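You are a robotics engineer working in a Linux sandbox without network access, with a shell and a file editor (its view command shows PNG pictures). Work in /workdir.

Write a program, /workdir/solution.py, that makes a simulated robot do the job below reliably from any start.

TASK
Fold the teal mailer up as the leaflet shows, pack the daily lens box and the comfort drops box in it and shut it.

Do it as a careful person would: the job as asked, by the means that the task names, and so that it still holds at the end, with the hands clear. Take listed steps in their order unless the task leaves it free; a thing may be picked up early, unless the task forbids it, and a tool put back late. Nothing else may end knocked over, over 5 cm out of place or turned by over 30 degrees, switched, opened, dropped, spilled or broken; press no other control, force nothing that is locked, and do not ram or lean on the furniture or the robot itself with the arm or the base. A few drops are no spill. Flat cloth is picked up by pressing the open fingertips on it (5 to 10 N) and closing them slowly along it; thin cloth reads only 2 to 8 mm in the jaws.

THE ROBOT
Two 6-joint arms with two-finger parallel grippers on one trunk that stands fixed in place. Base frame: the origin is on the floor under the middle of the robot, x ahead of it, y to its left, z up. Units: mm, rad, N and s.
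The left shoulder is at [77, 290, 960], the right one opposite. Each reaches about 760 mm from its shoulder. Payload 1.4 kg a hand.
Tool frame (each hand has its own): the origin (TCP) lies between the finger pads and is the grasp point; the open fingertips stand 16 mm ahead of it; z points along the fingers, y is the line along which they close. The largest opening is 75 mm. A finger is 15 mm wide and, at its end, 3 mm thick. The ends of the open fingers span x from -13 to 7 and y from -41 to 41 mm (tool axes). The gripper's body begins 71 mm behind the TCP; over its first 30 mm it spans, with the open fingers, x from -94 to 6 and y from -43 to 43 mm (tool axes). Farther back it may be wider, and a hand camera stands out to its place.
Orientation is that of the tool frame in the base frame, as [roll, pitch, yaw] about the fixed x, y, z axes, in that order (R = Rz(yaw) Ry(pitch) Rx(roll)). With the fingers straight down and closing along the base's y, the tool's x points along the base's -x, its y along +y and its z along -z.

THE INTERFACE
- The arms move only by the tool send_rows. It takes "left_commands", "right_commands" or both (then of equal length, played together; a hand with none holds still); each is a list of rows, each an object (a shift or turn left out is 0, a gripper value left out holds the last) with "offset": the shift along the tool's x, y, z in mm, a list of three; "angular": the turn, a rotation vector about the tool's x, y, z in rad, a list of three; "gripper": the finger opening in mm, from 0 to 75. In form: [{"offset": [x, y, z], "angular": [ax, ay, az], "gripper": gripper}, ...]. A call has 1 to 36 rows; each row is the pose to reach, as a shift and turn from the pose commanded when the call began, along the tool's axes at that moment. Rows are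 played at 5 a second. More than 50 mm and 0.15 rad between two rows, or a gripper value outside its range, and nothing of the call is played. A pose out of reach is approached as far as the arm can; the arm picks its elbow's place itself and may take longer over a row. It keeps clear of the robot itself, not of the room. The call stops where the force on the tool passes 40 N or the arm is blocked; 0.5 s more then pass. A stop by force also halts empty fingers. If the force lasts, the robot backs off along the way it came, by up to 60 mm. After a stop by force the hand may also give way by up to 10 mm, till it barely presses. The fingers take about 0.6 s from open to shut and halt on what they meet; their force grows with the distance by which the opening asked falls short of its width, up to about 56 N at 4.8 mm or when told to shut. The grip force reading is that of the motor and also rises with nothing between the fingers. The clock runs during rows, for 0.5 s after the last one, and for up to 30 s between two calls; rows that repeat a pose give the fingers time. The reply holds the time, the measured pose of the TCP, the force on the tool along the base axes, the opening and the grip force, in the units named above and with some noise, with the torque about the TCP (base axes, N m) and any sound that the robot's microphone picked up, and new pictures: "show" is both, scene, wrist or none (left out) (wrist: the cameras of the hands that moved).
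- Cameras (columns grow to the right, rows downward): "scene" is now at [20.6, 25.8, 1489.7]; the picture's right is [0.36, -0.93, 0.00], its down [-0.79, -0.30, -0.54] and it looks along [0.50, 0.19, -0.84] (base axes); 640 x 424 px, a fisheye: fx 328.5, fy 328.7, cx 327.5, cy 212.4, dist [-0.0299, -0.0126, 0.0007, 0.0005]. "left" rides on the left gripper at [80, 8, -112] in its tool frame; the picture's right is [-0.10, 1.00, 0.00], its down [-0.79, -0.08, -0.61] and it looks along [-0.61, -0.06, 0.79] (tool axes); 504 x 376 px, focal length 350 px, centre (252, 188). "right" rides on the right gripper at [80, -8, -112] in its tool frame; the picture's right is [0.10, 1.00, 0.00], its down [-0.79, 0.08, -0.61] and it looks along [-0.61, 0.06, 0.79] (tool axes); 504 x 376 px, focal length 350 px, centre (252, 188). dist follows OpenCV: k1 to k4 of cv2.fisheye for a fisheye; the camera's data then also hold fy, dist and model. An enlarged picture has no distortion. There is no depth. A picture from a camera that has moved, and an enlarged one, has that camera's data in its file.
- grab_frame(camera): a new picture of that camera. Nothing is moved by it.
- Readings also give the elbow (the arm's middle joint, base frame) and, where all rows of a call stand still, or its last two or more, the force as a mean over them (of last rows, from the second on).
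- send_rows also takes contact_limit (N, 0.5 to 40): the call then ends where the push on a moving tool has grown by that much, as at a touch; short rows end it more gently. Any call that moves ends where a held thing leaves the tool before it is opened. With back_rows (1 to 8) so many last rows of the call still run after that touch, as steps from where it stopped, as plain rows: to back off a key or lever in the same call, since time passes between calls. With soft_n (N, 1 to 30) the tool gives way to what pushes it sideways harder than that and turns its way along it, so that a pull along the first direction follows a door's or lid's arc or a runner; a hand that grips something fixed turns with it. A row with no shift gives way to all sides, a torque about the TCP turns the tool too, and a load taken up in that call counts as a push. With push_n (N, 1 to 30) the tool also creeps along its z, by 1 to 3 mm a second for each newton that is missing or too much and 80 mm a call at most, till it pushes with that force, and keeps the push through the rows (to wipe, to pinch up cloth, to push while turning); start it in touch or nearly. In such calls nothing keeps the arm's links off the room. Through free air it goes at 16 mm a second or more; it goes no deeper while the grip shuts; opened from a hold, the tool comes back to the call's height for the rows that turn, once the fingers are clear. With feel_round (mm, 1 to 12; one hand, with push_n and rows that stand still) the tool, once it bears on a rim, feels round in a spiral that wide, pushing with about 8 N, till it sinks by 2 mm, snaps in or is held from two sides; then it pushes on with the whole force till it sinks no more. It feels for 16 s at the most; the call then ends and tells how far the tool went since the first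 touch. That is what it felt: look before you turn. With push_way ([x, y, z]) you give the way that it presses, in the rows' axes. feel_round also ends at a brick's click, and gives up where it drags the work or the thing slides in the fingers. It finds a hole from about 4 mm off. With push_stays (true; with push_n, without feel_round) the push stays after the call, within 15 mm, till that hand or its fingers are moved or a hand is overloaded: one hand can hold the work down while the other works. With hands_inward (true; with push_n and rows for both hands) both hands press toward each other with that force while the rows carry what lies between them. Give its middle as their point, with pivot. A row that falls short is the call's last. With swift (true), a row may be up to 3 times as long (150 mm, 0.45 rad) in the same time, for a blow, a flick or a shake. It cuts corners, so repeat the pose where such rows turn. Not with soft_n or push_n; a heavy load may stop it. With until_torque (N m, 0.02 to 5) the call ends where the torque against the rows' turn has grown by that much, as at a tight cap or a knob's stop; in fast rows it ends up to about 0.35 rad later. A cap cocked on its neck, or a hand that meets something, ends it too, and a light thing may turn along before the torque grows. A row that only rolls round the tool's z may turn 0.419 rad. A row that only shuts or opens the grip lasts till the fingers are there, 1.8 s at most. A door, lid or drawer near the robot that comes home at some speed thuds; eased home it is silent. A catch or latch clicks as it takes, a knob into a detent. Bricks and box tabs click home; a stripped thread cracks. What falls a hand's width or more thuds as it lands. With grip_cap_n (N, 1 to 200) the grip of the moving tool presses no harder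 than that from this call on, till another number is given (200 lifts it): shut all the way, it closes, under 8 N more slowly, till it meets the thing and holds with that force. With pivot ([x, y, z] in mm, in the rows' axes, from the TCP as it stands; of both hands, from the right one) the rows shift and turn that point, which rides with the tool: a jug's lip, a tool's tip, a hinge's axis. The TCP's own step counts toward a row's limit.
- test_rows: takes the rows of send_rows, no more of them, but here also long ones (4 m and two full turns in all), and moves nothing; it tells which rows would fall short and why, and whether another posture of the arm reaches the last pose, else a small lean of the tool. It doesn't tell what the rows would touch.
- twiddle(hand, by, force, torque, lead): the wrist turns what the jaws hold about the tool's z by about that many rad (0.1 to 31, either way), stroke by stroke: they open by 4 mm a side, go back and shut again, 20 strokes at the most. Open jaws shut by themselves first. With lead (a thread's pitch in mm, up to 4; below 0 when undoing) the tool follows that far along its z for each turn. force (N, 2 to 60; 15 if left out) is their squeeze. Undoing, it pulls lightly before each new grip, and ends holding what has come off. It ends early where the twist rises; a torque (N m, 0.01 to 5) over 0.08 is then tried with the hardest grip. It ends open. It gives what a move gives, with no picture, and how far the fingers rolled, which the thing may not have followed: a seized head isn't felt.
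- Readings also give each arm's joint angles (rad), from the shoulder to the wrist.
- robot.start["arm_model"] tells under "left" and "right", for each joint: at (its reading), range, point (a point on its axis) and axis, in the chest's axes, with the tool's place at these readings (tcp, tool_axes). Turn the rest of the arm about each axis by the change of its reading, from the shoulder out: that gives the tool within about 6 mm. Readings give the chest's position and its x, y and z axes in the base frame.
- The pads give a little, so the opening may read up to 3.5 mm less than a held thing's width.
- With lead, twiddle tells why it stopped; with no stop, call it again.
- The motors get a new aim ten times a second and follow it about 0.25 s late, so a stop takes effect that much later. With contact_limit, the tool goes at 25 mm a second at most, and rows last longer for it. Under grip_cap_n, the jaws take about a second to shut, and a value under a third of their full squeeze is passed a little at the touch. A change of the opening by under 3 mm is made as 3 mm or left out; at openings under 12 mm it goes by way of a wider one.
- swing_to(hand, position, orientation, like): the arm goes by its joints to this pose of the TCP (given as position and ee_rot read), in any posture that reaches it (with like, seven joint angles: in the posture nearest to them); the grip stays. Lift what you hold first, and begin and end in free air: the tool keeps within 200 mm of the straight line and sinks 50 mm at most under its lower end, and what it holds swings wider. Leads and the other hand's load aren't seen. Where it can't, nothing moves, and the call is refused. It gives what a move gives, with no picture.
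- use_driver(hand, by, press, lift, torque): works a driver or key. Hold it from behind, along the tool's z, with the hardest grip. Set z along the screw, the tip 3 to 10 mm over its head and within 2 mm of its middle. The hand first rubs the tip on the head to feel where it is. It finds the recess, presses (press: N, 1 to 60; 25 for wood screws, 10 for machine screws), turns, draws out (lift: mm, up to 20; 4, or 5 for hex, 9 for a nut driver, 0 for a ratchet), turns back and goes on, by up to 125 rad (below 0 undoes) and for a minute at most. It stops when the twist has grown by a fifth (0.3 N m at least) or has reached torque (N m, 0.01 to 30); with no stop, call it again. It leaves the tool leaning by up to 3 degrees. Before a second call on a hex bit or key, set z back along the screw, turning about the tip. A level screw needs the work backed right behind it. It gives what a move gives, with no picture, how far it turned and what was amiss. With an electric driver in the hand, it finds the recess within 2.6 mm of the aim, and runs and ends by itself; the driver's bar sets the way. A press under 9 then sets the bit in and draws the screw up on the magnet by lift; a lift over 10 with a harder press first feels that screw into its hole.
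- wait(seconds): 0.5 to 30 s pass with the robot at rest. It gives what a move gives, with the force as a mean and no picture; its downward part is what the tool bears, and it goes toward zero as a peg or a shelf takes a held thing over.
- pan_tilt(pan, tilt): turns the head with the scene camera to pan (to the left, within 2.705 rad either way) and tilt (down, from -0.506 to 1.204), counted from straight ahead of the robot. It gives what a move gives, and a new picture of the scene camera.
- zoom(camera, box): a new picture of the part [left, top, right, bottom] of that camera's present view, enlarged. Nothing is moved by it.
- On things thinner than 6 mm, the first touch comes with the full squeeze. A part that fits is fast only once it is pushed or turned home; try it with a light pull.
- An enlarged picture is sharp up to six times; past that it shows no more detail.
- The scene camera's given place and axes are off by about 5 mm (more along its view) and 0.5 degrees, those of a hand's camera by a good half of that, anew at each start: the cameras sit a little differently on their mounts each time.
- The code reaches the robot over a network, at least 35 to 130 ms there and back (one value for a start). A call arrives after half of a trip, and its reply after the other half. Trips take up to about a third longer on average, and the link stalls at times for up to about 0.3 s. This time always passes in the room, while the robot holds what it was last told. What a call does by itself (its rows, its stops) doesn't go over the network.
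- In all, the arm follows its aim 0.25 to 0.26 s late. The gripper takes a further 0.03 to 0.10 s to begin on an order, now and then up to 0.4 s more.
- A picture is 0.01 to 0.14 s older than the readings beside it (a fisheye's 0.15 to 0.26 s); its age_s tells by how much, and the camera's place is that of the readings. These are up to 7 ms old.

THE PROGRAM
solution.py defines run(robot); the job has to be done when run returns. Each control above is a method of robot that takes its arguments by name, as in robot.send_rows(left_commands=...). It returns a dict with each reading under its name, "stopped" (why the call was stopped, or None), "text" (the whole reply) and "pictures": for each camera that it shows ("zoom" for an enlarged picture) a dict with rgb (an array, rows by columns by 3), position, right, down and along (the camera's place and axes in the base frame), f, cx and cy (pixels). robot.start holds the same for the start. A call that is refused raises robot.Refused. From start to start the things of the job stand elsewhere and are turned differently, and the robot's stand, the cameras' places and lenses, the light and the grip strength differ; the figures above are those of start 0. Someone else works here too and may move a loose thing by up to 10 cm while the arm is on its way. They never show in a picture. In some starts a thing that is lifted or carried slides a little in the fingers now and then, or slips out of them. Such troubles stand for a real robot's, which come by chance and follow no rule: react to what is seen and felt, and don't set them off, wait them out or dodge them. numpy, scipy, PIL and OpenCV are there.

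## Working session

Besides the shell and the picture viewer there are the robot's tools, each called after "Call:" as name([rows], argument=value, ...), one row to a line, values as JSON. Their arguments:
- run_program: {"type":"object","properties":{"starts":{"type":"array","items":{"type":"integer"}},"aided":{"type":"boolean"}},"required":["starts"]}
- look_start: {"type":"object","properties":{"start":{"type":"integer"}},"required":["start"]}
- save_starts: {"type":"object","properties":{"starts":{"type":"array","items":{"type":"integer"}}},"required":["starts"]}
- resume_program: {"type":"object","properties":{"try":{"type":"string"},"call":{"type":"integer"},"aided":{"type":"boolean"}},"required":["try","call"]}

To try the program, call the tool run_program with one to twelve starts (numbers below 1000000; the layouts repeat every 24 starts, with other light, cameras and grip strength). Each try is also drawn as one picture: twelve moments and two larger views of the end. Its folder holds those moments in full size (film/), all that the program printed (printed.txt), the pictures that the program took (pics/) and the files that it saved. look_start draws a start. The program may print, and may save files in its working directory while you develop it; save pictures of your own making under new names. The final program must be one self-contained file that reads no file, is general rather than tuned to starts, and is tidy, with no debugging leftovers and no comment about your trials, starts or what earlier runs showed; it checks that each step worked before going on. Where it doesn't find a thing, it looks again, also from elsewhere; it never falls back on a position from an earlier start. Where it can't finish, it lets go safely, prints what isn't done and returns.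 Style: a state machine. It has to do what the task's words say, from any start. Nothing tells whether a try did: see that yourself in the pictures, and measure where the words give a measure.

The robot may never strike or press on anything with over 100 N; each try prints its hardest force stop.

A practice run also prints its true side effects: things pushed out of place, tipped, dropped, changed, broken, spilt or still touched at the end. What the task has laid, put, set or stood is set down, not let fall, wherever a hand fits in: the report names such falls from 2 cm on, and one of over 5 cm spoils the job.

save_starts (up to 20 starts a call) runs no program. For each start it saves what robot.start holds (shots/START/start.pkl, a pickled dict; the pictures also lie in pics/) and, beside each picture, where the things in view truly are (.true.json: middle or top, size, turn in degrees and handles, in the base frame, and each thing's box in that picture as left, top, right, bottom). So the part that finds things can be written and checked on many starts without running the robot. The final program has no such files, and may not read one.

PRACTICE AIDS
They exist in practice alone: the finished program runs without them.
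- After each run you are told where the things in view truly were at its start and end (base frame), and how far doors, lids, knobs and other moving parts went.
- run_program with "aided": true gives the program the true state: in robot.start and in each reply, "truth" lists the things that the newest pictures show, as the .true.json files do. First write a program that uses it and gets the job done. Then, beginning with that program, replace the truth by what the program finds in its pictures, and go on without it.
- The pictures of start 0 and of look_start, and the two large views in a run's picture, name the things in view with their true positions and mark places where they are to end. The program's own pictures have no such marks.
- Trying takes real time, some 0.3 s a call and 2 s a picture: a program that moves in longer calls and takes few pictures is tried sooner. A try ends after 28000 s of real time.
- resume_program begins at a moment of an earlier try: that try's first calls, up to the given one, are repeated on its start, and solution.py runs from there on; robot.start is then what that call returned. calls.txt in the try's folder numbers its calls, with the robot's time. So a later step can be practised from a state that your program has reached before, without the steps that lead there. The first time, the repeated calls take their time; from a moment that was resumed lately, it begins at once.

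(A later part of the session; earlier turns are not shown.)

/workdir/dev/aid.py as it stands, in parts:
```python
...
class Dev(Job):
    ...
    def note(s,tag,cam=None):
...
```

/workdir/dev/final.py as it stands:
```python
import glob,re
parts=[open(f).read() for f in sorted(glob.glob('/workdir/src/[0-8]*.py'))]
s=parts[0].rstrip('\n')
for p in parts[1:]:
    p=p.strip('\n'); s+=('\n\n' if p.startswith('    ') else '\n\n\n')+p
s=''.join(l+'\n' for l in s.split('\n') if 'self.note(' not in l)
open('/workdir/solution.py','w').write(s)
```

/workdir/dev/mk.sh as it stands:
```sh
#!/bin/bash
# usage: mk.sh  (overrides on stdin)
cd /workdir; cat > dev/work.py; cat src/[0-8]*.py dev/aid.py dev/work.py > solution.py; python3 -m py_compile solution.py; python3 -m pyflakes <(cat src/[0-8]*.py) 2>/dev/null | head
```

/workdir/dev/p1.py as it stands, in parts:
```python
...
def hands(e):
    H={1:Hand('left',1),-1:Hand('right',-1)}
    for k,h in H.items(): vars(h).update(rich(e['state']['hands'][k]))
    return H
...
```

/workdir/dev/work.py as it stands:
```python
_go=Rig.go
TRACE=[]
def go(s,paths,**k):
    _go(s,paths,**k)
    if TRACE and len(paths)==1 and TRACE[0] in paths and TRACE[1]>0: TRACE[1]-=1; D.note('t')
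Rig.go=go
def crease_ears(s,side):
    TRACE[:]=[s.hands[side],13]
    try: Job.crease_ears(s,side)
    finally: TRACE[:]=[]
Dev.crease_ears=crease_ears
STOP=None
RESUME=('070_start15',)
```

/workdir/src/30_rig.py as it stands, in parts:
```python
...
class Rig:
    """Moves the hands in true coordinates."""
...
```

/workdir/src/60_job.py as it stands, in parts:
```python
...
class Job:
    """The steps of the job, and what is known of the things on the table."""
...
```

```bash
cd /workdir && python3 - <<'EOF'
import cv2,numpy as np,glob
ims=[]
for s in (12,13,14,16):
    fs=sorted(glob.glob('runs/069_start%d/pics/*.png'%s),key=lambda f:int(f.split('/')[-1].split('_')[0]))
    z=[f for f in fs if 'zoom' in f][-1]; h=[f for f in fs if 'zoom' not in f][-1]
    # picture after both products are packed
    zs=[f for f in fs if 'zoom' in f]; hs=[i for i,f in enumerate(fs) if 'zoom' not in f]
    k=hs[-2]; pk=fs[k+1]
    col=[cv2.resize(cv2.imread(f),(400,340)) for f in (pk,z,h)]
    ims.append(np.vstack(col))
cv2.imwrite('pics/s.png',np.hstack(ims))
EOF
```

```text
(no output)
```

View /workdir/pics/s.png

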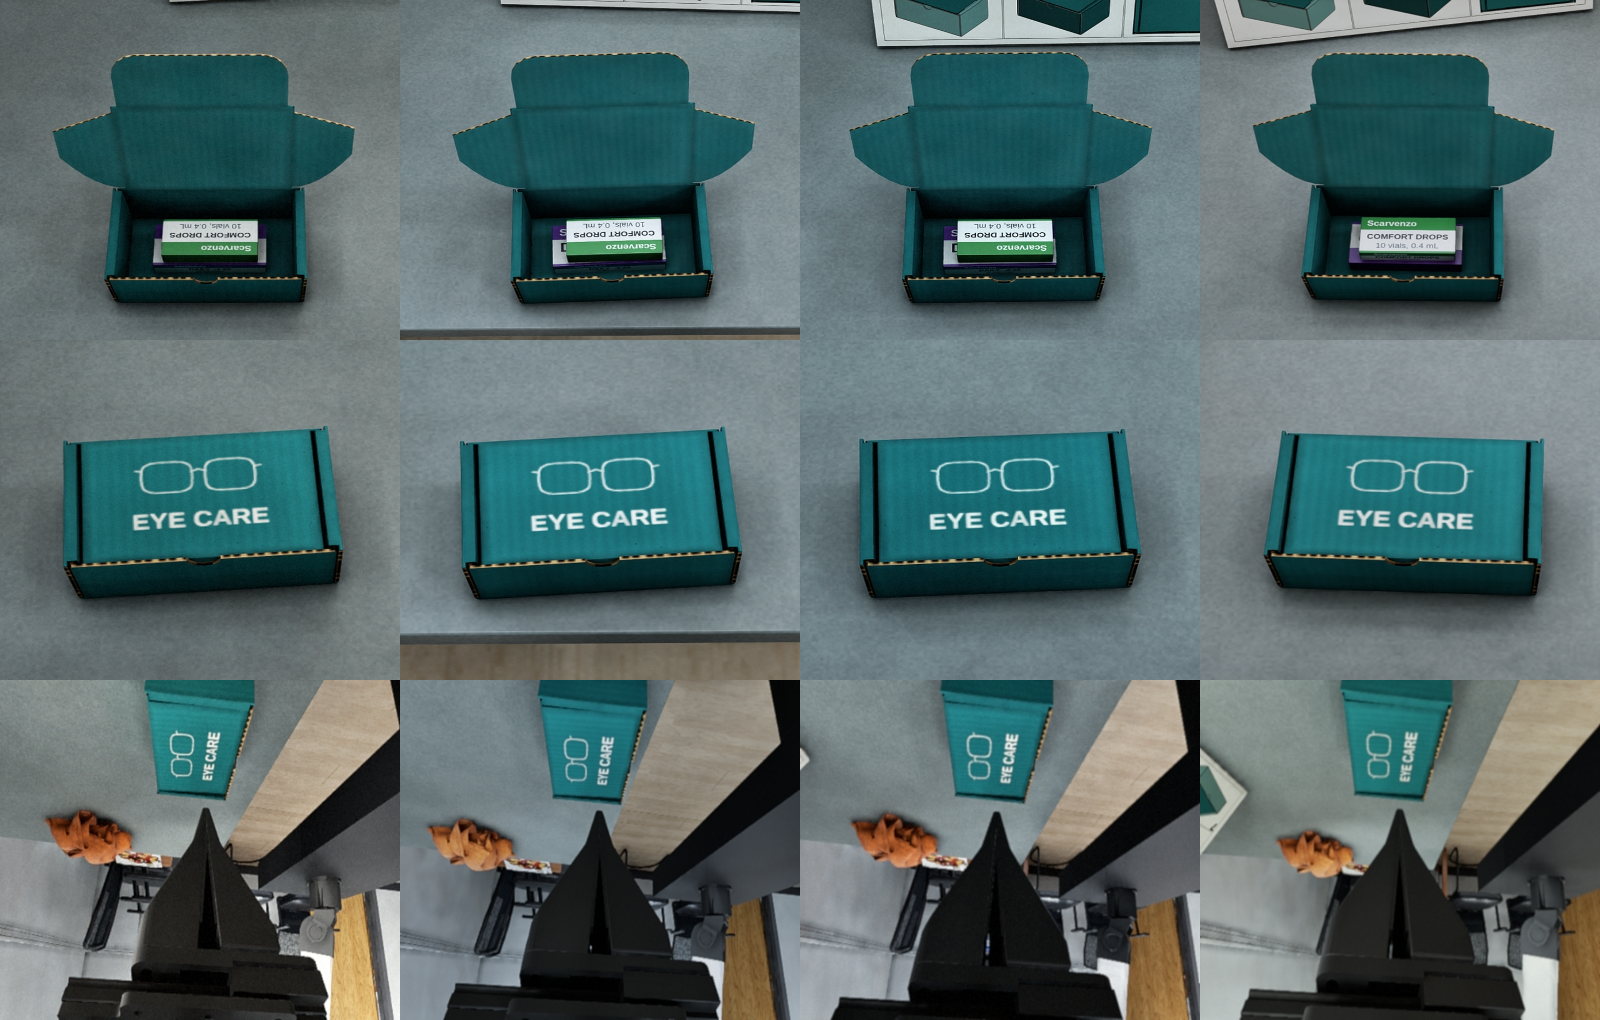

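```bash
cd /workdir && python3 dev/final.py && tar czf backup/src_072.tgz src && cp solution.py backup/solution_072.py && python3 - <<'EOF'
import cv2,numpy as np,glob
s=16
fs=sorted(glob.glob('runs/069_start%d/pics/*.png'%s),key=lambda f:int(f.split('/')[-1].split('_')[0]))
hs=[i for i,f in enumerate(fs) if 'zoom' not in f]; k=hs[-2]
sel=fs[k+1:k+13]; ims=[]
for f in sel:
    im=cv2.resize(cv2.imread(f),(400,400)); im=np.uint8(255*(im/255.)**0.75); cv2.putText(im,f.split('/')[-1][:4],(5,20),0,.7,(0,0,255),2); ims.append(im)
cv2.imwrite('pics/s.png',np.vstack([np.hstack(ims[i:i+4]) for i in (0,4,8)]))
EOF
```

```text
(no output)
```

View /workdir/pics/s.png

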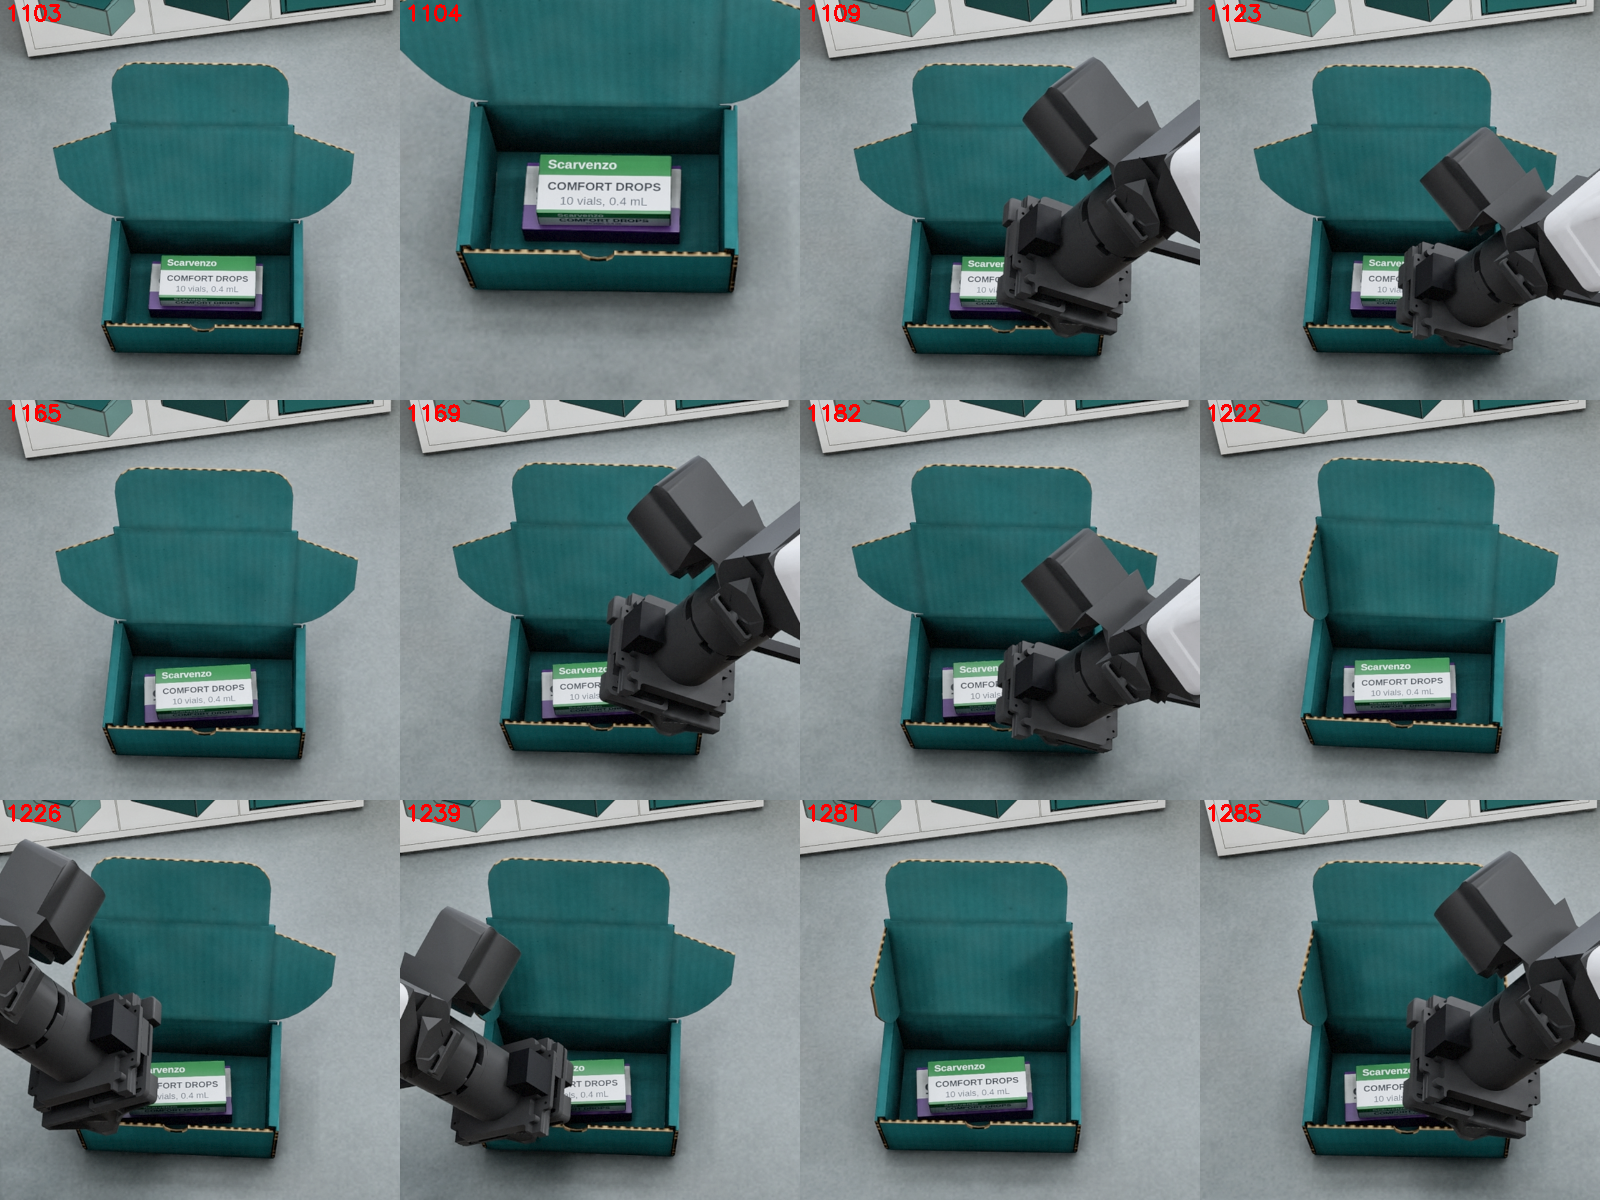

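```bash
cd /workdir && cat > /tmp/w2.py <<'EOF'
_go=Rig.go
TRACE=[]
NOTES=False
def go(s,paths,**k):
    _go(s,paths,**k)
    if TRACE and len(paths)==1 and TRACE[0] in paths and TRACE[1]>0: TRACE[1]-=1; D.note('t')
Rig.go=go
def crease_wing(s,side):
    global NOTES
    NOTES=True; TRACE[:]=[s.hands[side],13]
    try: Job.crease_wing(s,side)
    finally: TRACE[:]=[]
Dev.crease_wing=crease_wing
STOP=['the tuck']
EOF
dev/mk.sh < /tmp/w2.py
```

```text
(no output)
```

Call:
run_program(starts=[16,12,13,14], aided=true)

```text
start 16: the program ran to its end; ended at 931 s after 1082 calls; force stops 3, the hardest at 47 N; side effects: none; picture: runs/073_start16/film.png
truly, at the start (base frame, mm): teal mailer middle [440.0, 99.0, 741.0], turned -114.0 degrees; daily lens box middle [381.0, 443.0, 750.0], turned -119.0 degrees; teal mailer inside top [444.0, 97.0, 743.0], turned -114.0 degrees; comfort drops box middle [381.0, -283.0, 749.0], turned 98.0 degrees; teal mailer left front ear middle [407.0, 232.0, 741.0], turned to -0.0 degrees (shut 90.0, open 0.0); teal mailer front wall middle [362.0, 133.0, 741.0], turned to 0.0 degrees (shut 90.0, open 0.0); teal mailer right front ear middle [319.0, 33.0, 741.0], turned to -0.0 degrees (shut 90.0, open 0.0); teal mailer right inner wall middle [363.0, -74.0, 741.0], turned to 0.0 degrees (shut 90.0, open 0.0); teal mailer right wall top middle [377.0, -43.0, 741.0], turned to 0.0 degrees (shut 90.0, open 0.0); teal mailer left outer wall middle [488.0, 208.0, 741.0], turned to -0.0 degrees (shut 90.0, open 0.0); teal mailer right outer wall middle [391.0, -11.0, 741.0], turned to -0.0 degrees (shut 90.0, open 0.0); teal mailer left wall top middle [503.0, 240.0, 741.0], turned to 0.0 degrees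 (shut 90.0, open 0.0); teal mailer left inner wall middle [516.0, 272.0, 741.0], turned to 0.0 degrees (shut 90.0, open 0.0); teal mailer right back ear middle [473.0, -35.0, 741.0], turned to 0.0 degrees (shut 90.0, open 0.0); teal mailer left back ear middle [561.0, 164.0, 741.0], turned to 0.0 degrees (shut 90.0, open 0.0); teal mailer back wall middle [518.0, 64.0, 741.0], turned to -0.0 degrees (shut 90.0, open 0.0)
truly, at the end (base frame, mm): teal mailer middle [383.0, 49.0, 741.0], turned -91.0 degrees; daily lens box middle [346.0, 452.0, 750.0], turned -180.0 degrees; teal mailer inside top [387.0, 49.0, 743.0], turned -91.0 degrees; comfort drops box middle [336.0, -333.0, 749.0], turned 179.0 degrees; teal mailer left inner wall middle [385.0, 164.0, 808.0], turned to 80.0 degrees (shut 90.0, open 0.0); teal mailer left outer wall middle [385.0, 161.0, 762.0], turned to 41.4 degrees (shut 90.0, open 0.0); teal mailer left front ear middle [351.0, 135.0, 773.0], turned to 89.1 degrees (shut 90.0, open 0.0); teal mailer left lid wing middle [465.0, 148.0, 854.0], turned to 1.4 degrees (shut 90.0, open 0.0); orange t-shirt middle [602.0, 537.0, 768.0], its own corners (two of the hem, then the upper outer ends) [[539.0, 555.0, 742.0], [568.0, 468.0, 742.0], [598.0, 441.0, 741.0], [558.0, 619.0, 741.0]], the middle of its top edge [702.0, 516.0, 742.0], 20% lying open; teal mailer left back ear middle [421.0, 135.0, 776.0], turned to 86.6 degrees (shut 90.0, open 0.0); teal mailer right inner wall middle [381.0, -140.0, 742.0], turned to -0.0 degrees (shut 90.0, open 0.0); teal mailer right wall top middle [381.0, -106.0, 742.0], turned to 0.0 degrees (shut 90.0, open 0.0); mailing box middle [655.0, -388.0, 770.0], turned 12.0 degrees; teal mailer front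 wall middle [326.0, 50.0, 773.0], turned to 85.2 degrees (shut 90.0, open 0.0)
truly, parts that move: teal mailer left front ear turns from 90 (shut) to 0 (open) degrees: -0 at the start, -23.3 to 160.2 on the way, 89.1 at the end; teal mailer front wall turns from 90 (shut) to 0 (open) degrees: 0 at the start, -3.4 to 144.8 on the way, 85.2 at the end; teal mailer right front ear turns from 90 (shut) to 0 (open) degrees: -0 at the start, -23.3 to 151.5 on the way, 88.3 at the end; teal mailer right inner wall turns from 90 (shut) to 0 (open) degrees: 0 at the start, 0 to 0 on the way, -0 at the end; teal mailer right wall top turns from 90 (shut) to 0 (open) degrees: 0 at the start, 0 to 0.1 on the way, 0 at the end; teal mailer left outer wall turns from 90 (shut) to 0 (open) degrees: -0 at the start, -0 to 90.5 on the way, 41.4 at the end; teal mailer right outer wall turns from 90 (shut) to 0 (open) degrees: -0 at the start, -0 to 0.6 on the way, 0 at the end; teal mailer left wall top turns from 90 (shut) to 0 (open) degrees: 0 at the start, -2.1 to 72.9 on the way, 20.5 at the end
Trouble: a move was stopped: stopped in row 3 (left hand): the force on the tool passed its limit at 44 N (the readings are from after the stop); the commanded 
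Trouble: a move was stopped: stopped in row 2 (left hand): the force on the tool passed its limit at 47 N (the readings are from after the stop); the commanded 
Trouble: a move was stopped: stopped in row 5 (left hand): the force on the tool passed its limit at 42 N (the readings are from after the stop); the commanded 
Not done: roll the left side wall in and what comes after it.

start 12: the program ran to its end; ended at 1027 s after 1225 calls; force stops 0; side effects: none; picture: runs/073_start12/film.png
truly, at the start (base frame, mm): teal mailer middle [444.0, 79.0, 741.0], turned -72.0 degrees; daily lens box middle [382.0, 389.0, 750.0], turned -3.0 degrees; teal mailer inside top [448.0, 80.0, 743.0], turned -72.0 degrees; comfort drops box middle [391.0, -252.0, 749.0], turned 94.0 degrees; teal mailer front wall middle [363.0, 53.0, 741.0], turned to 0.0 degrees (shut 90.0, open 0.0); teal mailer right front ear middle [398.0, -50.0, 741.0], turned to -0.0 degrees (shut 90.0, open 0.0); teal mailer left front ear middle [331.0, 157.0, 741.0], turned to -0.0 degrees (shut 90.0, open 0.0); teal mailer left inner wall middle [386.0, 259.0, 741.0], turned to 0.0 degrees (shut 90.0, open 0.0); teal mailer left wall top middle [396.0, 226.0, 741.0], turned to 0.0 degrees (shut 90.0, open 0.0); teal mailer right outer wall middle [482.0, -35.0, 741.0], turned to -0.0 degrees (shut 90.0, open 0.0); teal mailer left outer wall middle [407.0, 193.0, 741.0], turned to -0.0 degrees (shut 90.0, open 0.0); teal mailer right wall top middle [492.0, -68.0, 741.0], turned to 0.0 degrees (shut 90.0, open 0.0); teal mailer right inner wall middle [503.0, -101.0, 741.0], turned to 0.0 degrees (shut 90.0, open 0.0); teal mailer left back ear middle [491.0, 209.0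, 741.0], turned to 0.0 degrees (shut 90.0, open 0.0); teal mailer right back ear middle [558.0, 2.0, 741.0], turned to 0.0 degrees (shut 90.0, open 0.0); teal mailer back wall middle [526.0, 106.0, 741.0], turned to -0.0 degrees (shut 90.0, open 0.0)
truly, at the end (base frame, mm): teal mailer middle [378.0, 50.0, 741.0], turned -90.0 degrees; daily lens box middle [383.0, 50.0, 753.0], turned -90.0 degrees; teal mailer inside top [382.0, 50.0, 743.0], turned -90.0 degrees; comfort drops box middle [384.0, 49.0, 772.0], turned 89.0 degrees; teal mailer left wall top middle [378.0, 135.0, 805.0], turned to 82.5 degrees (shut 90.0, open 0.0); teal mailer left lid wing middle [426.0, 130.0, 862.0], turned to 82.1 degrees (shut 90.0, open 0.0); teal mailer left front ear middle [347.0, 135.0, 772.0], turned to 89.5 degrees (shut 90.0, open 0.0); teal mailer left outer wall middle [378.0, 138.0, 773.0], turned to 89.6 degrees (shut 90.0, open 0.0); orange t-shirt middle [602.0, 487.0, 768.0], its own corners (two of the hem, then the upper outer ends) [[539.0, 505.0, 742.0], [568.0, 418.0, 742.0], [598.0, 391.0, 741.0], [558.0, 569.0, 741.0]], the middle of its top edge [702.0, 466.0, 742.0], 20% lying open; teal mailer left inner wall middle [378.0, 131.0, 774.0], turned to 96.8 degrees (shut 90.0, open 0.0); mailing box middle [593.0, -375.0, 770.0], turned 126.0 degrees
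truly, parts that move: teal mailer front wall turns from 90 (shut) to 0 (open) degrees: 0 at the start, -3.4 to 144.3 on the way, 89.2 at the end; teal mailer right front ear turns from 90 (shut) to 0 (open) degrees: -0 at the start, -22 to 153.7 on the way, 89.5 at the end; teal mailer left front ear turns from 90 (shut) to 0 (open) degrees: -0 at the start, -22 to 157.2 on the way, 89.5 at the end; teal mailer left inner wall turns from 90 (shut) to 0 (open) degrees: 0 at the start, 0 to 108.5 on the way, 96.8 at the end; teal mailer left wall top turns from 90 (shut) to 0 (open) degrees: 0 at the start, 0 to 99 on the way, 82.5 at the end; teal mailer right outer wall turns from 90 (shut) to 0 (open) degrees: -0 at the start, -0 to 90.4 on the way, 89.6 at the end; teal mailer left outer wall turns from 90 (shut) to 0 (open) degrees: -0 at the start, -0.2 to 90.5 on the way, 89.6 at the end; teal mailer right wall top turns from 90 (shut) to 0 (open) degrees: 0 at the start, -0.3 to 99.4 on the way, 80.4 at the end
Trouble: a move would fall short: right hand would fall short: row 6, 7, 8, 9 (row 6: the arm would meet the robot's body; short by 4.0 mm and 0.017 rad; no cle

start 13: the program ran to its end; ended at 1014 s after 1208 calls; force stops 0; side effects: none; picture: runs/073_start13/film.png
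truly, at the start (base frame, mm): teal mailer middle [460.0, 30.0, 741.0], turned -92.0 degrees; daily lens box middle [483.0, 314.0, 750.0], turned 9.0 degrees; teal mailer inside top [464.0, 30.0, 743.0], turned -92.0 degrees; comfort drops box middle [457.0, -250.0, 749.0], turned -21.0 degrees; teal mailer right front ear middle [372.0, -76.0, 741.0], turned to -0.0 degrees (shut 90.0, open 0.0); teal mailer right outer wall middle [456.0, -90.0, 741.0], turned to -0.0 degrees (shut 90.0, open 0.0); teal mailer right wall top middle [455.0, -125.0, 741.0], turned to 0.0 degrees (shut 90.0, open 0.0); teal mailer front wall middle [375.0, 33.0, 741.0], turned to 0.0 degrees (shut 90.0, open 0.0); teal mailer right inner wall middle [454.0, -159.0, 741.0], turned to 0.0 degrees (shut 90.0, open 0.0); teal mailer right back ear middle [540.0, -81.0, 741.0], turned to 0.0 degrees (shut 90.0, open 0.0); teal mailer left front ear middle [379.0, 142.0, 741.0], turned to -0.0 degrees (shut 90.0, open 0.0); teal mailer back wall middle [545.0, 27.0, 741.0], turned to -0.0 degrees (shut 90.0, open 0.0); teal mailer left outer wall middle [464.0, 150.0, 741.0], turned to -0.0 degrees (shut 90.0, open 0.0); teal mailer right lid wing middle [626.0, -75.0, 741.0], turned to 0.0 degrees (shut 90.0, open 0.0); teal mailer left wall top middle [465.0, 185.0, 741.0], turned to 0.0 degrees (shut 90.0, open 0.0); teal mailer left back ear middle [547.0, 136.0, 741.0], turned to 0.0 degrees (shut 90.0, open 0.0)
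truly, at the end (base frame, mm): teal mailer middle [381.0, 27.0, 741.0], turned -89.0 degrees; daily lens box middle [384.0, 31.0, 753.0], turned -89.0 degrees; teal mailer inside top [385.0, 27.0, 743.0], turned -89.0 degrees; comfort drops box middle [387.0, 26.0, 772.0], turned 90.0 degrees; mailing box middle [574.0, -424.0, 770.0], turned 46.0 degrees; teal mailer left wall top middle [379.0, 112.0, 805.0], turned to 83.0 degrees (shut 90.0, open 0.0); teal mailer left front ear middle [349.0, 112.0, 772.0], turned to 89.5 degrees (shut 90.0, open 0.0); teal mailer left lid wing middle [428.0, 107.0, 862.0], turned to 84.8 degrees (shut 90.0, open 0.0); teal mailer left outer wall middle [379.0, 116.0, 773.0], turned to 89.6 degrees (shut 90.0, open 0.0); teal mailer left inner wall middle [379.0, 109.0, 774.0], turned to 96.3 degrees (shut 90.0, open 0.0); orange t-shirt middle [652.0, 487.0, 768.0], its own corners (two of the hem, then the upper outer ends) [[589.0, 505.0, 742.0], [618.0, 418.0, 742.0], [648.0, 391.0, 741.0], [608.0, 569.0, 741.0]], the middle of its top edge [752.0, 466.0, 742.0], 20% lying open; teal mailer right wall top middle [382.0, -58.0, 805.0], turned to 80.9 degrees (shut 90.0, open 0.0); teal mailer right lid wing middle [430.0, -52.0, 862.0], turned to 82.8 degrees (shut 90.0, open 0.0); teal mailer right front ear middle [351.0, -58.0, 772.0], turned to 89.5 degrees (shut 90.0, open 0.0); teal mailer right outer wall middle [382.0, -61.0, 773.0], turned to 89.6 degrees (shut 90.0, open 0.0)
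truly, parts that move: teal mailer right front ear turns from 90 (shut) to 0 (open) degrees: -0 at the start, -33.8 to 153.6 on the way, 89.5 at the end; teal mailer right outer wall turns from 90 (shut) to 0 (open) degrees: -0 at the start, -0 to 90.4 on the way, 89.6 at the end; teal mailer right wall top turns from 90 (shut) to 0 (open) degrees: 0 at the start, 0 to 99.5 on the way, 80.9 at the end; teal mailer front wall turns from 90 (shut) to 0 (open) degrees: 0 at the start, -3.4 to 148.4 on the way, 89.1 at the end; teal mailer right inner wall turns from 90 (shut) to 0 (open) degrees: 0 at the start, 0 to 110.6 on the way, 98.4 at the end; teal mailer right back ear turns from 90 (shut) to 0 (open) degrees: 0 at the start, -1.1 to 147.4 on the way, 89.5 at the end; teal mailer left front ear turns from 90 (shut) to 0 (open) degrees: -0 at the start, -33.8 to 160.7 on the way, 89.5 at the end; teal mailer back wall turns from 90 (shut) to 0 (open) degrees: -0 at the start, -0.5 to 102.6 on the way, 89.3 at the end
Trouble: the comfort drops box is not where it was

start 14: the program ran to its end; ended at 1090 s after 1216 calls; force stops 0; side effects: none; picture: runs/073_start14/film.png
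truly, at the start (base frame, mm): teal mailer middle [409.0, 10.0, 741.0], turned -66.0 degrees; daily lens box middle [411.0, 313.0, 750.0], turned -62.0 degrees; teal mailer inside top [412.0, 12.0, 743.0], turned -66.0 degrees; comfort drops box middle [415.0, -339.0, 749.0], turned -92.0 degrees; teal mailer right front ear middle [376.0, -123.0, 741.0], turned to -0.0 degrees (shut 90.0, open 0.0); teal mailer right wall top middle [471.0, -131.0, 741.0], turned to 0.0 degrees (shut 90.0, open 0.0); teal mailer right outer wall middle [457.0, -99.0, 741.0], turned to -0.0 degrees (shut 90.0, open 0.0); teal mailer right inner wall middle [485.0, -163.0, 741.0], turned to 0.0 degrees (shut 90.0, open 0.0); teal mailer front wall middle [331.0, -24.0, 741.0], turned to 0.0 degrees (shut 90.0, open 0.0); teal mailer left front ear middle [288.0, 76.0, 741.0], turned to -0.0 degrees (shut 90.0, open 0.0); teal mailer left outer wall middle [360.0, 120.0, 741.0], turned to -0.0 degrees (shut 90.0, open 0.0); teal mailer left wall top middle [346.0, 152.0, 741.0], turned to 0.0 degrees (shut 90.0, open 0.0); teal mailer left inner wall middle [332.0, 183.0, 741.0], turned to 0.0 degrees (shut 90.0, open 0.0); teal mailer right back ear middle [529.0, -55.0, 741.0], turned to 0.0 degrees (shut 90.0, open 0.0); teal mailer back wall middle [487.0, 45.0, 741.0], turned to -0.0 degrees (shut 90.0, open 0.0); teal mailer left back ear middle [441.0, 144.0, 741.0], turned to 0.0 degrees (shut 90.0, open 0.0)
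truly, at the end (base frame, mm): teal mailer middle [382.0, 10.0, 741.0], turned -89.0 degrees; daily lens box middle [388.0, 13.0, 753.0], turned -88.0 degrees; teal mailer inside top [386.0, 10.0, 743.0], turned -89.0 degrees; comfort drops box middle [388.0, 7.0, 772.0], turned 90.0 degrees; orange t-shirt middle [602.0, 437.0, 768.0], its own corners (two of the hem, then the upper outer ends) [[539.0, 455.0, 742.0], [568.0, 368.0, 742.0], [598.0, 341.0, 741.0], [558.0, 519.0, 741.0]], the middle of its top edge [702.0, 416.0, 742.0], 20% lying open; mailing box middle [619.0, -452.0, 770.0], turned 92.0 degrees; teal mailer left wall top middle [381.0, 95.0, 805.0], turned to 81.1 degrees (shut 90.0, open 0.0); teal mailer left lid wing middle [429.0, 90.0, 862.0], turned to 83.3 degrees (shut 90.0, open 0.0); teal mailer left front ear middle [350.0, 94.0, 772.0], turned to 89.5 degrees (shut 90.0, open 0.0); teal mailer left outer wall middle [381.0, 98.0, 773.0], turned to 89.6 degrees (shut 90.0, open 0.0); teal mailer right wall top middle [384.0, -75.0, 805.0], turned to 80.3 degrees (shut 90.0, open 0.0); teal mailer left inner wall middle [381.0, 91.0, 775.0], turned to 98.1 degrees (shut 90.0, open 0.0); teal mailer right front ear middle [353.0, -76.0, 772.0], turned to 89.5 degrees (shut 90.0, open 0.0); teal mailer right lid wing middle [432.0, -68.0, 862.0], turned to 85.9 degrees (shut 90.0, open 0.0); teal mailer right outer wall middle [384.0, -79.0, 773.0], turned to 89.6 degrees (shut 90.0, open 0.0); teal mailer right inner wall middle [384.0, -72.0, 775.0], turned to 99.0 degrees (shut 90.0, open 0.0)
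truly, parts that move: teal mailer right front ear turns from 90 (shut) to 0 (open) degrees: -0 at the start, -34.8 to 159.6 on the way, 89.5 at the end; teal mailer right wall top turns from 90 (shut) to 0 (open) degrees: 0 at the start, -0.3 to 98.8 on the way, 80.3 at the end; teal mailer right outer wall turns from 90 (shut) to 0 (open) degrees: -0 at the start, -0 to 90.4 on the way, 89.6 at the end; teal mailer right inner wall turns from 90 (shut) to 0 (open) degrees: 0 at the start, 0 to 110.7 on the way, 99 at the end; teal mailer front wall turns from 90 (shut) to 0 (open) degrees: 0 at the start, -3.1 to 148.6 on the way, 89.1 at the end; teal mailer left front ear turns from 90 (shut) to 0 (open) degrees: -0 at the start, -34.8 to 156.6 on the way, 89.5 at the end; teal mailer left outer wall turns from 90 (shut) to 0 (open) degrees: -0 at the start, -0 to 90.4 on the way, 89.6 at the end; teal mailer left wall top turns from 90 (shut) to 0 (open) degrees: 0 at the start, 0 to 99.3 on the way, 81.1 at the end
```

```bash
cd /workdir; grep -n " cal " runs/073_start16/log.txt; sed -n '/Step: fold the right ears/,$p' runs/073_start16/log.txt | sed -E 's/ +/ /g' | cut -c1-260
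```

```text
6:  cal 18 [[-11, -8, -7, -27, -4, 44], [13, -17, 2, -47, 34, -6]]
Step: fold the right ears in
 [65] look q0.96 M(389,54) y-0 err(9,1) 0.7 t0 front=85/86 back=65/64 Lfe=89/89 Lbe=88/86 Rfe=-9/-10 l e[-4 5 -5] F[ 0 -1 1] w36.1
 [66] look q0.94 M(393,53) y-0 err(9,1) 0.6 t0 front=86/86 back=65/64 Lfe=89/89 Lbe=88/86 Rfe=-9/-10 l e[2 1 1] F[ 0 -4 24] w2.2 P[ 0 0 -20]
 [67] look q0.97 M(394,53) y-1 err(9,1) 0.5 t0 front=85/86 back=64 Lfe=89/89 Lbe=88/86 Rfe=89 Rbe=89 
@638 [70] t=586.0
Step: roll the left side wall in
 [71] look q0.95 M(394,52) y-0 err(9,0) 0.6 t0 front=85/86 back=64/64 Lfe=88/89 Lbe=87/86 Rfe=89/88 Rbe=89/88 Rw=0/4 r e[ 0 -1 -1] F[-2 -3 0] w36.1
 [72] look q0.84 M(395,52) y-1 err(10,-0) -0.2 t0 front=87/88 back=65/65 Lfe=89/89 Lbe=87/86 Lo=0/12 Lt=0/7 Li=0/6 Rfe=89/88 Rbe=89/88 l e[ 1 1 -3] F[ 1 3 -3] w0.0 r e[-2 -2 -3] F[-1 -1 33] w2.2 P[ 0 0 -20]
 [73] look q0.85 M(395,52) y-1 err(10,1) 0.0 t0 front=87/88 back=65/65 Lfe=90/90 Lbe=87/100 Lo=105/90 Lt=68/71 Li=26/21 Rfe=89/88 Rbe=89/88 l e[ 0 2 -1] F[-1 2 5] w46.8 P[ 0 0 -3] r e[0 5 3] F[ 0 0 -2] w30.2
 [74] look q0.48 M(416,48) y-3 err(34,-1) -0.2 t0 front=67 back=85/78 Lfe=86/94 Lbe=87/99 Lo=92/90 Lt=68/73 Li=26/20 Rfe=89/88 Rbe=89/89 l e[-1 0 -1] F[0 2 3] w46.8 P[ 0 0 -3] r e[ 4 -2 2] F[-4 -4 24] w2.2 P[ 0 0 -16]
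 [75] look1 q0.20 M(373,37) y5 err(-9,-12) 8.5 t0 front=75 back=73/78 Lfe=88/94 Lbe=84/99 Lo=122/90 Lt=67/73 Li=25/20 Rfe=89/88 Rbe=89/89 l e[-1 0 -1] F[0 2 3] w46.8 P[ 0 0 -3] r e[ 4 -2 2] F[-4 -4 24] w2.2 P[ 0 0 -16]
 [76] look2 q0.81 M(392,49) y-3 err(10,0) -0.0 t0 front=87 back=78/78 Lfe=90/94 Lbe=87/99 Lo=104/90 Lt=67/73 Li=26/20 Rfe=89/88 Rbe=89/89 l e[-1 0 -1] F[0 2 3] w46.8 P[ 0 0 -3] r e[ 4 -2 2] F[-4 -4 24] w2.2 P[ 0 0 -16]
 [77] look q0.91 M(391,51) y-2 err(10,-0) 0.5 t0 front=87/86 back=78 Lfe=88/89 Lbe=88/87 Lo=51/52 Lt=48/42 Li=65/70 Rfe=89 Rbe=89 
@766 [80] t=681.8
Step: roll the left side wall in
 [81] look q0.94 M(390,51) y-2 err(9,-0) 0.8 t0 front=87/86 back=78/79 Lfe=86/89 Lbe=88/87 Lo=51 Lt=51 Li=63/70 Rfe=89/88 Rbe=89/88 r e[ 0 -1 0] F[-3 -2 0] w36.1
 [82] look q0.89 M(394,50) y-3 err(10,-1) 0.0 t0 front=87/87 back=78/78 Lfe=86/89 Lbe=87/87 Lo=51 Lt=51 Li=64/70 Rfe=89/88 Rbe=89/88 r e[ 1 -2 -3] F[-1 -1 27] w2.2 P[ 0 0 -20]
 [83] look q0.90 M(395,51) y-3 err(10,-0) -0.0 t0 front=86/87 back=78/78 Lfe=85/89 Lbe=87/86 Lo=80/79 Lt=83/43 Li=40/72 Rfe=89/88 Rbe=89/88 l e[ 2 -1 0] F[-1 1 1] w42.6 r e[1 2 0] F[ 0 0 -3] w30.2
 [84] look q0.85 M(396,49) y-3 err(10,-0) 0.5 t0 front=86 back=91/92 Lfe=88/89 Lbe=87/89 Lo=77/76 Lt=81/43 Li=38/74 Rfe=89/88 Rbe=89/90 l e[2 1 0] F[-1 1 2] w42.8 r e[-2 0 -3] F[-2 0 21] w2.2 P[ 0 0 -16]
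 STOP stopped in row 3 (left hand): the force on the tool passed its limit a
 from [('roll_side_wall', 1709), ('seat_tabs', 1676), ('move', 501), ('go', 2250)]
Trouble: a move was stopped: stopped in row 3 (left hand): the force on the tool passed its limit at 44 N (the readings are from after the stop); the commanded pose is now the measured one
 at l e[0 0 0] F[-6 5 9] w33.0 r e[0 0 0] F[-1 -2 7] w2.2
 [85] look q0.89 M(407,46) y-8 err(9,1) 1.0 t0 front=85/86 back=79 Lfe=88/89 Lbe=87/87 Lo=50/52 Lt=41/21 Li=69/79 Rfe=89/88 Rbe=89/86 l e[-2 1 -4] F[ 3 0 -2] w47.6 r e[-2 -2 -1] F[ 2 0 -3] w18.2
 [86] look q0.91 M(407,46) y-8 err(9,1) 0.8 t0 front=86/86 back=79 Lfe=86/89 Lbe=87/87 Lo=50/52 Lt=41/21 Li=62/79 Rfe=89 Rbe=87 
@852 [89] t=747.8
Step: bring the mailer within reach
 [90] look q0.93 M(408,46) y-8 err(10,1) 0.6 t0 front=86/86 back=79/80 Lfe=86/89 Lbe=87/87 Lo=51/52 Lt=41/21 Li=60/79 Rfe=88/88 Rbe=87/86 l e[-1 0 0] F[-3 1 -1] w35.8
 [91] look q0.92 M(386,49) y-1 err(8,0) 0.4 t0 front=86/86 back=77 Lfe=88/89 Lbe=87/87 Lo=41/42 Lt=39/21 Li=63/79 Rfe=89 Rbe=88 
@881 [94] t=773.5
Step: roll the left side wall in
 [95] look q0.94 M(387,49) y-0 err(9,0) 0.5 t0 front=86/86 back=77/78 Lfe=88/89 Lbe=86/87 Lo=40 Lt=39 Li=63/79 Rfe=89/88 Rbe=88/86 r e[-3 -1 -1] F[-1 -2 0] w36.1
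 [96] look q0.92 M(388,50) y-1 err(9,-1) 0.1 t0 front=87/87 back=77/78 Lfe=88/89 Lbe=86/86 Lo=40/42 Lt=39 Li=63 Rfe=89/88 Rbe=88/86 r e[ 0 -4 -5] F[-1 -1 30] w2.2 P[ 0 0 -20]
 [97] look q0.90 M(389,51) y-1 err(10,1) -0.3 t0 front=86/87 back=77/78 Lfe=87/89 Lbe=86/86 Lo=78/77 Lt=83/25 Li=40/89 Rfe=89/88 Rbe=88/86 l e[0 0 1] F[-2 2 2] w42.8 r e[ 3 2 -2] F[ 1 0 -3] w30.2
 [98] look q0.86 M(391,50) y-1 err(10,1) -0.2 t0 front=86 back=90/92 Lfe=85/89 Lbe=86/89 Lo=77/75 Lt=82/26 Li=37/91 Rfe=89/88 Rbe=88/90 l e[1 2 1] F[-1 1 1] w42.8 r e[-2 0 -3] F[-1 -1 26] w2.2 P[ 0 0 -16]
 STOP stopped in row 2 (left hand): the force on the tool passed its limit a
 from [('roll_side_wall', 1705), ('strive', 514), ('go', 2250), ('go', 498)]
Trouble: a move was stopped: stopped in row 2 (left hand): the force on the tool passed its limit at 47 N (the readings are from after the stop); the commanded pose is now the measured one
 at l e[0 0 0] F[-7 4 14] w43.4 r e[0 0 0] F[0 0 7] w2.2
 [99] look q0.57 M(417,49) y-2 err(36,-0) -0.7 t0 front=108/87 back=86 Lfe=85/89 Lbe=86 Lo=50/52 Lt=42/21 Li=68/79 Rfe=89/88 Rbe=88/88 l e[-1 2 -4] F[ 1 -1 -3] w42.8 r e[-2 -1 -5] F[ 2 2 -2] w18.2
 [100] look1 q0.54 M(417,48) y-2 err(36,-1) -0.7 t0 front=108/87 back=86 Lfe=85/89 Lbe=86 Lo=74/52 Lt=83/21 Li=37/79 Rfe=89/88 Rbe=88/88 l e[-1 2 -4] F[ 1 -1 -3] w42.8 r e[-2 -1 -5] F[ 2 2 -2] w18.2
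 [101] look2 q0.57 M(417,48) y-2 err(36,-1) -0.7 t0 front=108/87 back=86 Lfe=85/89 Lbe=86 Lo=57/52 Lt=59/21 Li=54/79 Rfe=89/88 Rbe=88/88 l e[-1 2 -4] F[ 1 -1 -3] w42.8 r e[-2 -1 -5] F[ 2 2 -2] w18.2
 [102] look3 q0.50 M(415,54) y-5 err(34,5) -4.3 t0 front=104/87 back=86 Lfe=85/89 Lbe=86 Lo=50/52 Lt=42/21 Li=68/79 Rfe=89/88 Rbe=88/88 l e[-1 2 -4] F[ 1 -1 -3] w42.8 r e[-2 -1 -5] F[ 2 2 -2] w18.2
 [103] look4 q0.45 M(415,54) y-6 err(34,5) -4.5 t0 front=90/87 back=86 Lfe=85/89 Lbe=86 Lo=77/52 Lt=83/21 Li=37/79 Rfe=89/88 Rbe=88/88 l e[-1 2 -4] F[ 1 -1 -3] w42.8 r e[-2 -1 -5] F[ 2 2 -2] w18.2
 [104] look5 q0.50 M(415,54) y-5 err(34,5) -4.1 t0 front=104/87 back=86 Lfe=85/89 Lbe=86 Lo=60/52 Lt=62/21 Li=51/79 Rfe=89/88 Rbe=88/88 l e[-1 2 -4] F[ 1 -1 -3] w42.8 r e[-2 -1 -5] F[ 2 2 -2] w18.2
 [105] look q0.88 M(390,49) y-1 err(9,-0) 0.1 t0 front=86/87 back=78 Lfe=85/89 Lbe=90/87 Lo=50/52 Lt=39/21 Li=64/79 Rfe=89 Rbe=89 
@967 [108] t=839.3
Step: roll the left side wall in
 [109] look q0.89 M(390,49) y-1 err(9,0) 0.3 t0 front=86/87 back=79/80 Lfe=85/89 Lbe=90/87 Lo=50 Lt=41 Li=62/79 Rfe=89/88 Rbe=89/88 r e[-2 1 -2] F[-3 -2 0] w36.1
 [110] look q0.88 M(392,49) y-1 err(9,0) 0.1 t0 front=86/86 back=78/79 Lfe=85/89 Lbe=90/87 Lo=50 Lt=40 Li=63/79 Rfe=89/88 Rbe=89/88 r e[ 0 -1 -1] F[-4 -3 28] w2.2 P[ 0 0 -20]
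 [111] look q0.93 M(392,49) y-1 err(9,0) 0.7 t0 front=85/86 back=77/79 Lfe=87/89 Lbe=90/86 Lo=79/78 Lt=83/26 Li=43/90 Rfe=89/88 Rbe=89/88 l e[-2 -1 -1] F[-1 1 1] w43.1 r e[2 5 1] F[ 0 0 -2] w30.2
 [112] look q0.87 M(394,48) y-1 err(10,0) 0.5 t0 front=85 back=90/92 Lfe=87/89 Lbe=90/89 Lo=78/76 Lt=80/26 Li=41/91 Rfe=89/88 Rbe=89/90 l e[-1 0 0] F[-1 0 1] w43.1 r e[ 0 0 -1] F[-2 -3 24] w2.2 P[ 0 0 -16]
 STOP stopped in row 5 (left hand): the force on the tool passed its limit a
 from [('roll_side_wall', 1707), ('ease', 522), ('go', 2250), ('go', 498)]
Trouble: a move was stopped: stopped in row 5 (left hand): the force on the tool passed its limit at 42 N (the readings are from after the stop); the commanded pose is now the measured one
 at l e[0 0 0] F[-8 6 14] w33.9 r e[0 0 0] F[ 2 -1 6] w2.2
 [113] look q0.89 M(403,45) y-5 err(10,-0) 0.5 t0 front=85/86 back=79 Lfe=87/89 Lbe=90/87 Lo=50/52 Lt=42/21 Li=68/80 Rfe=89/88 Rbe=89/88 l e[-2 1 -6] F[ 2 0 -1] w48.4 r e[-2 -1 -4] F[ 3 2 -1] w18.2
 [114] look q0.91 M(402,45) y-5 err(9,-0) 0.3 t0 front=86 back=78 Lfe=87/89 Lbe=89/87 Lo=50/52 Lt=39/21 Li=64/80 Rfe=88 Rbe=89 
@1053 [117] t=905.2
Step: bring the mailer within reach
 [118] look q0.91 M(403,45) y-5 err(10,0) 0.1 t0 front=86/86 back=78/80 Lfe=87/89 Lbe=89/87 Lo=50/52 Lt=39/21 Li=64/80 Rfe=87/88 Rbe=88/88 l e[ 0 2 -2] F[-3 2 1] w36.4
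 [119] look q0.94 M(392,50) y-0 err(9,1) 0.7 t0 front=85/85 back=76 Lfe=89/89 Lbe=87/87 Lo=39/41 Lt=43/20 Li=59/80 Rfe=89 Rbe=89 
@1082 [122] t=930.4
Not done: roll the left side wall in and what comes after it.
end t=930.4
```

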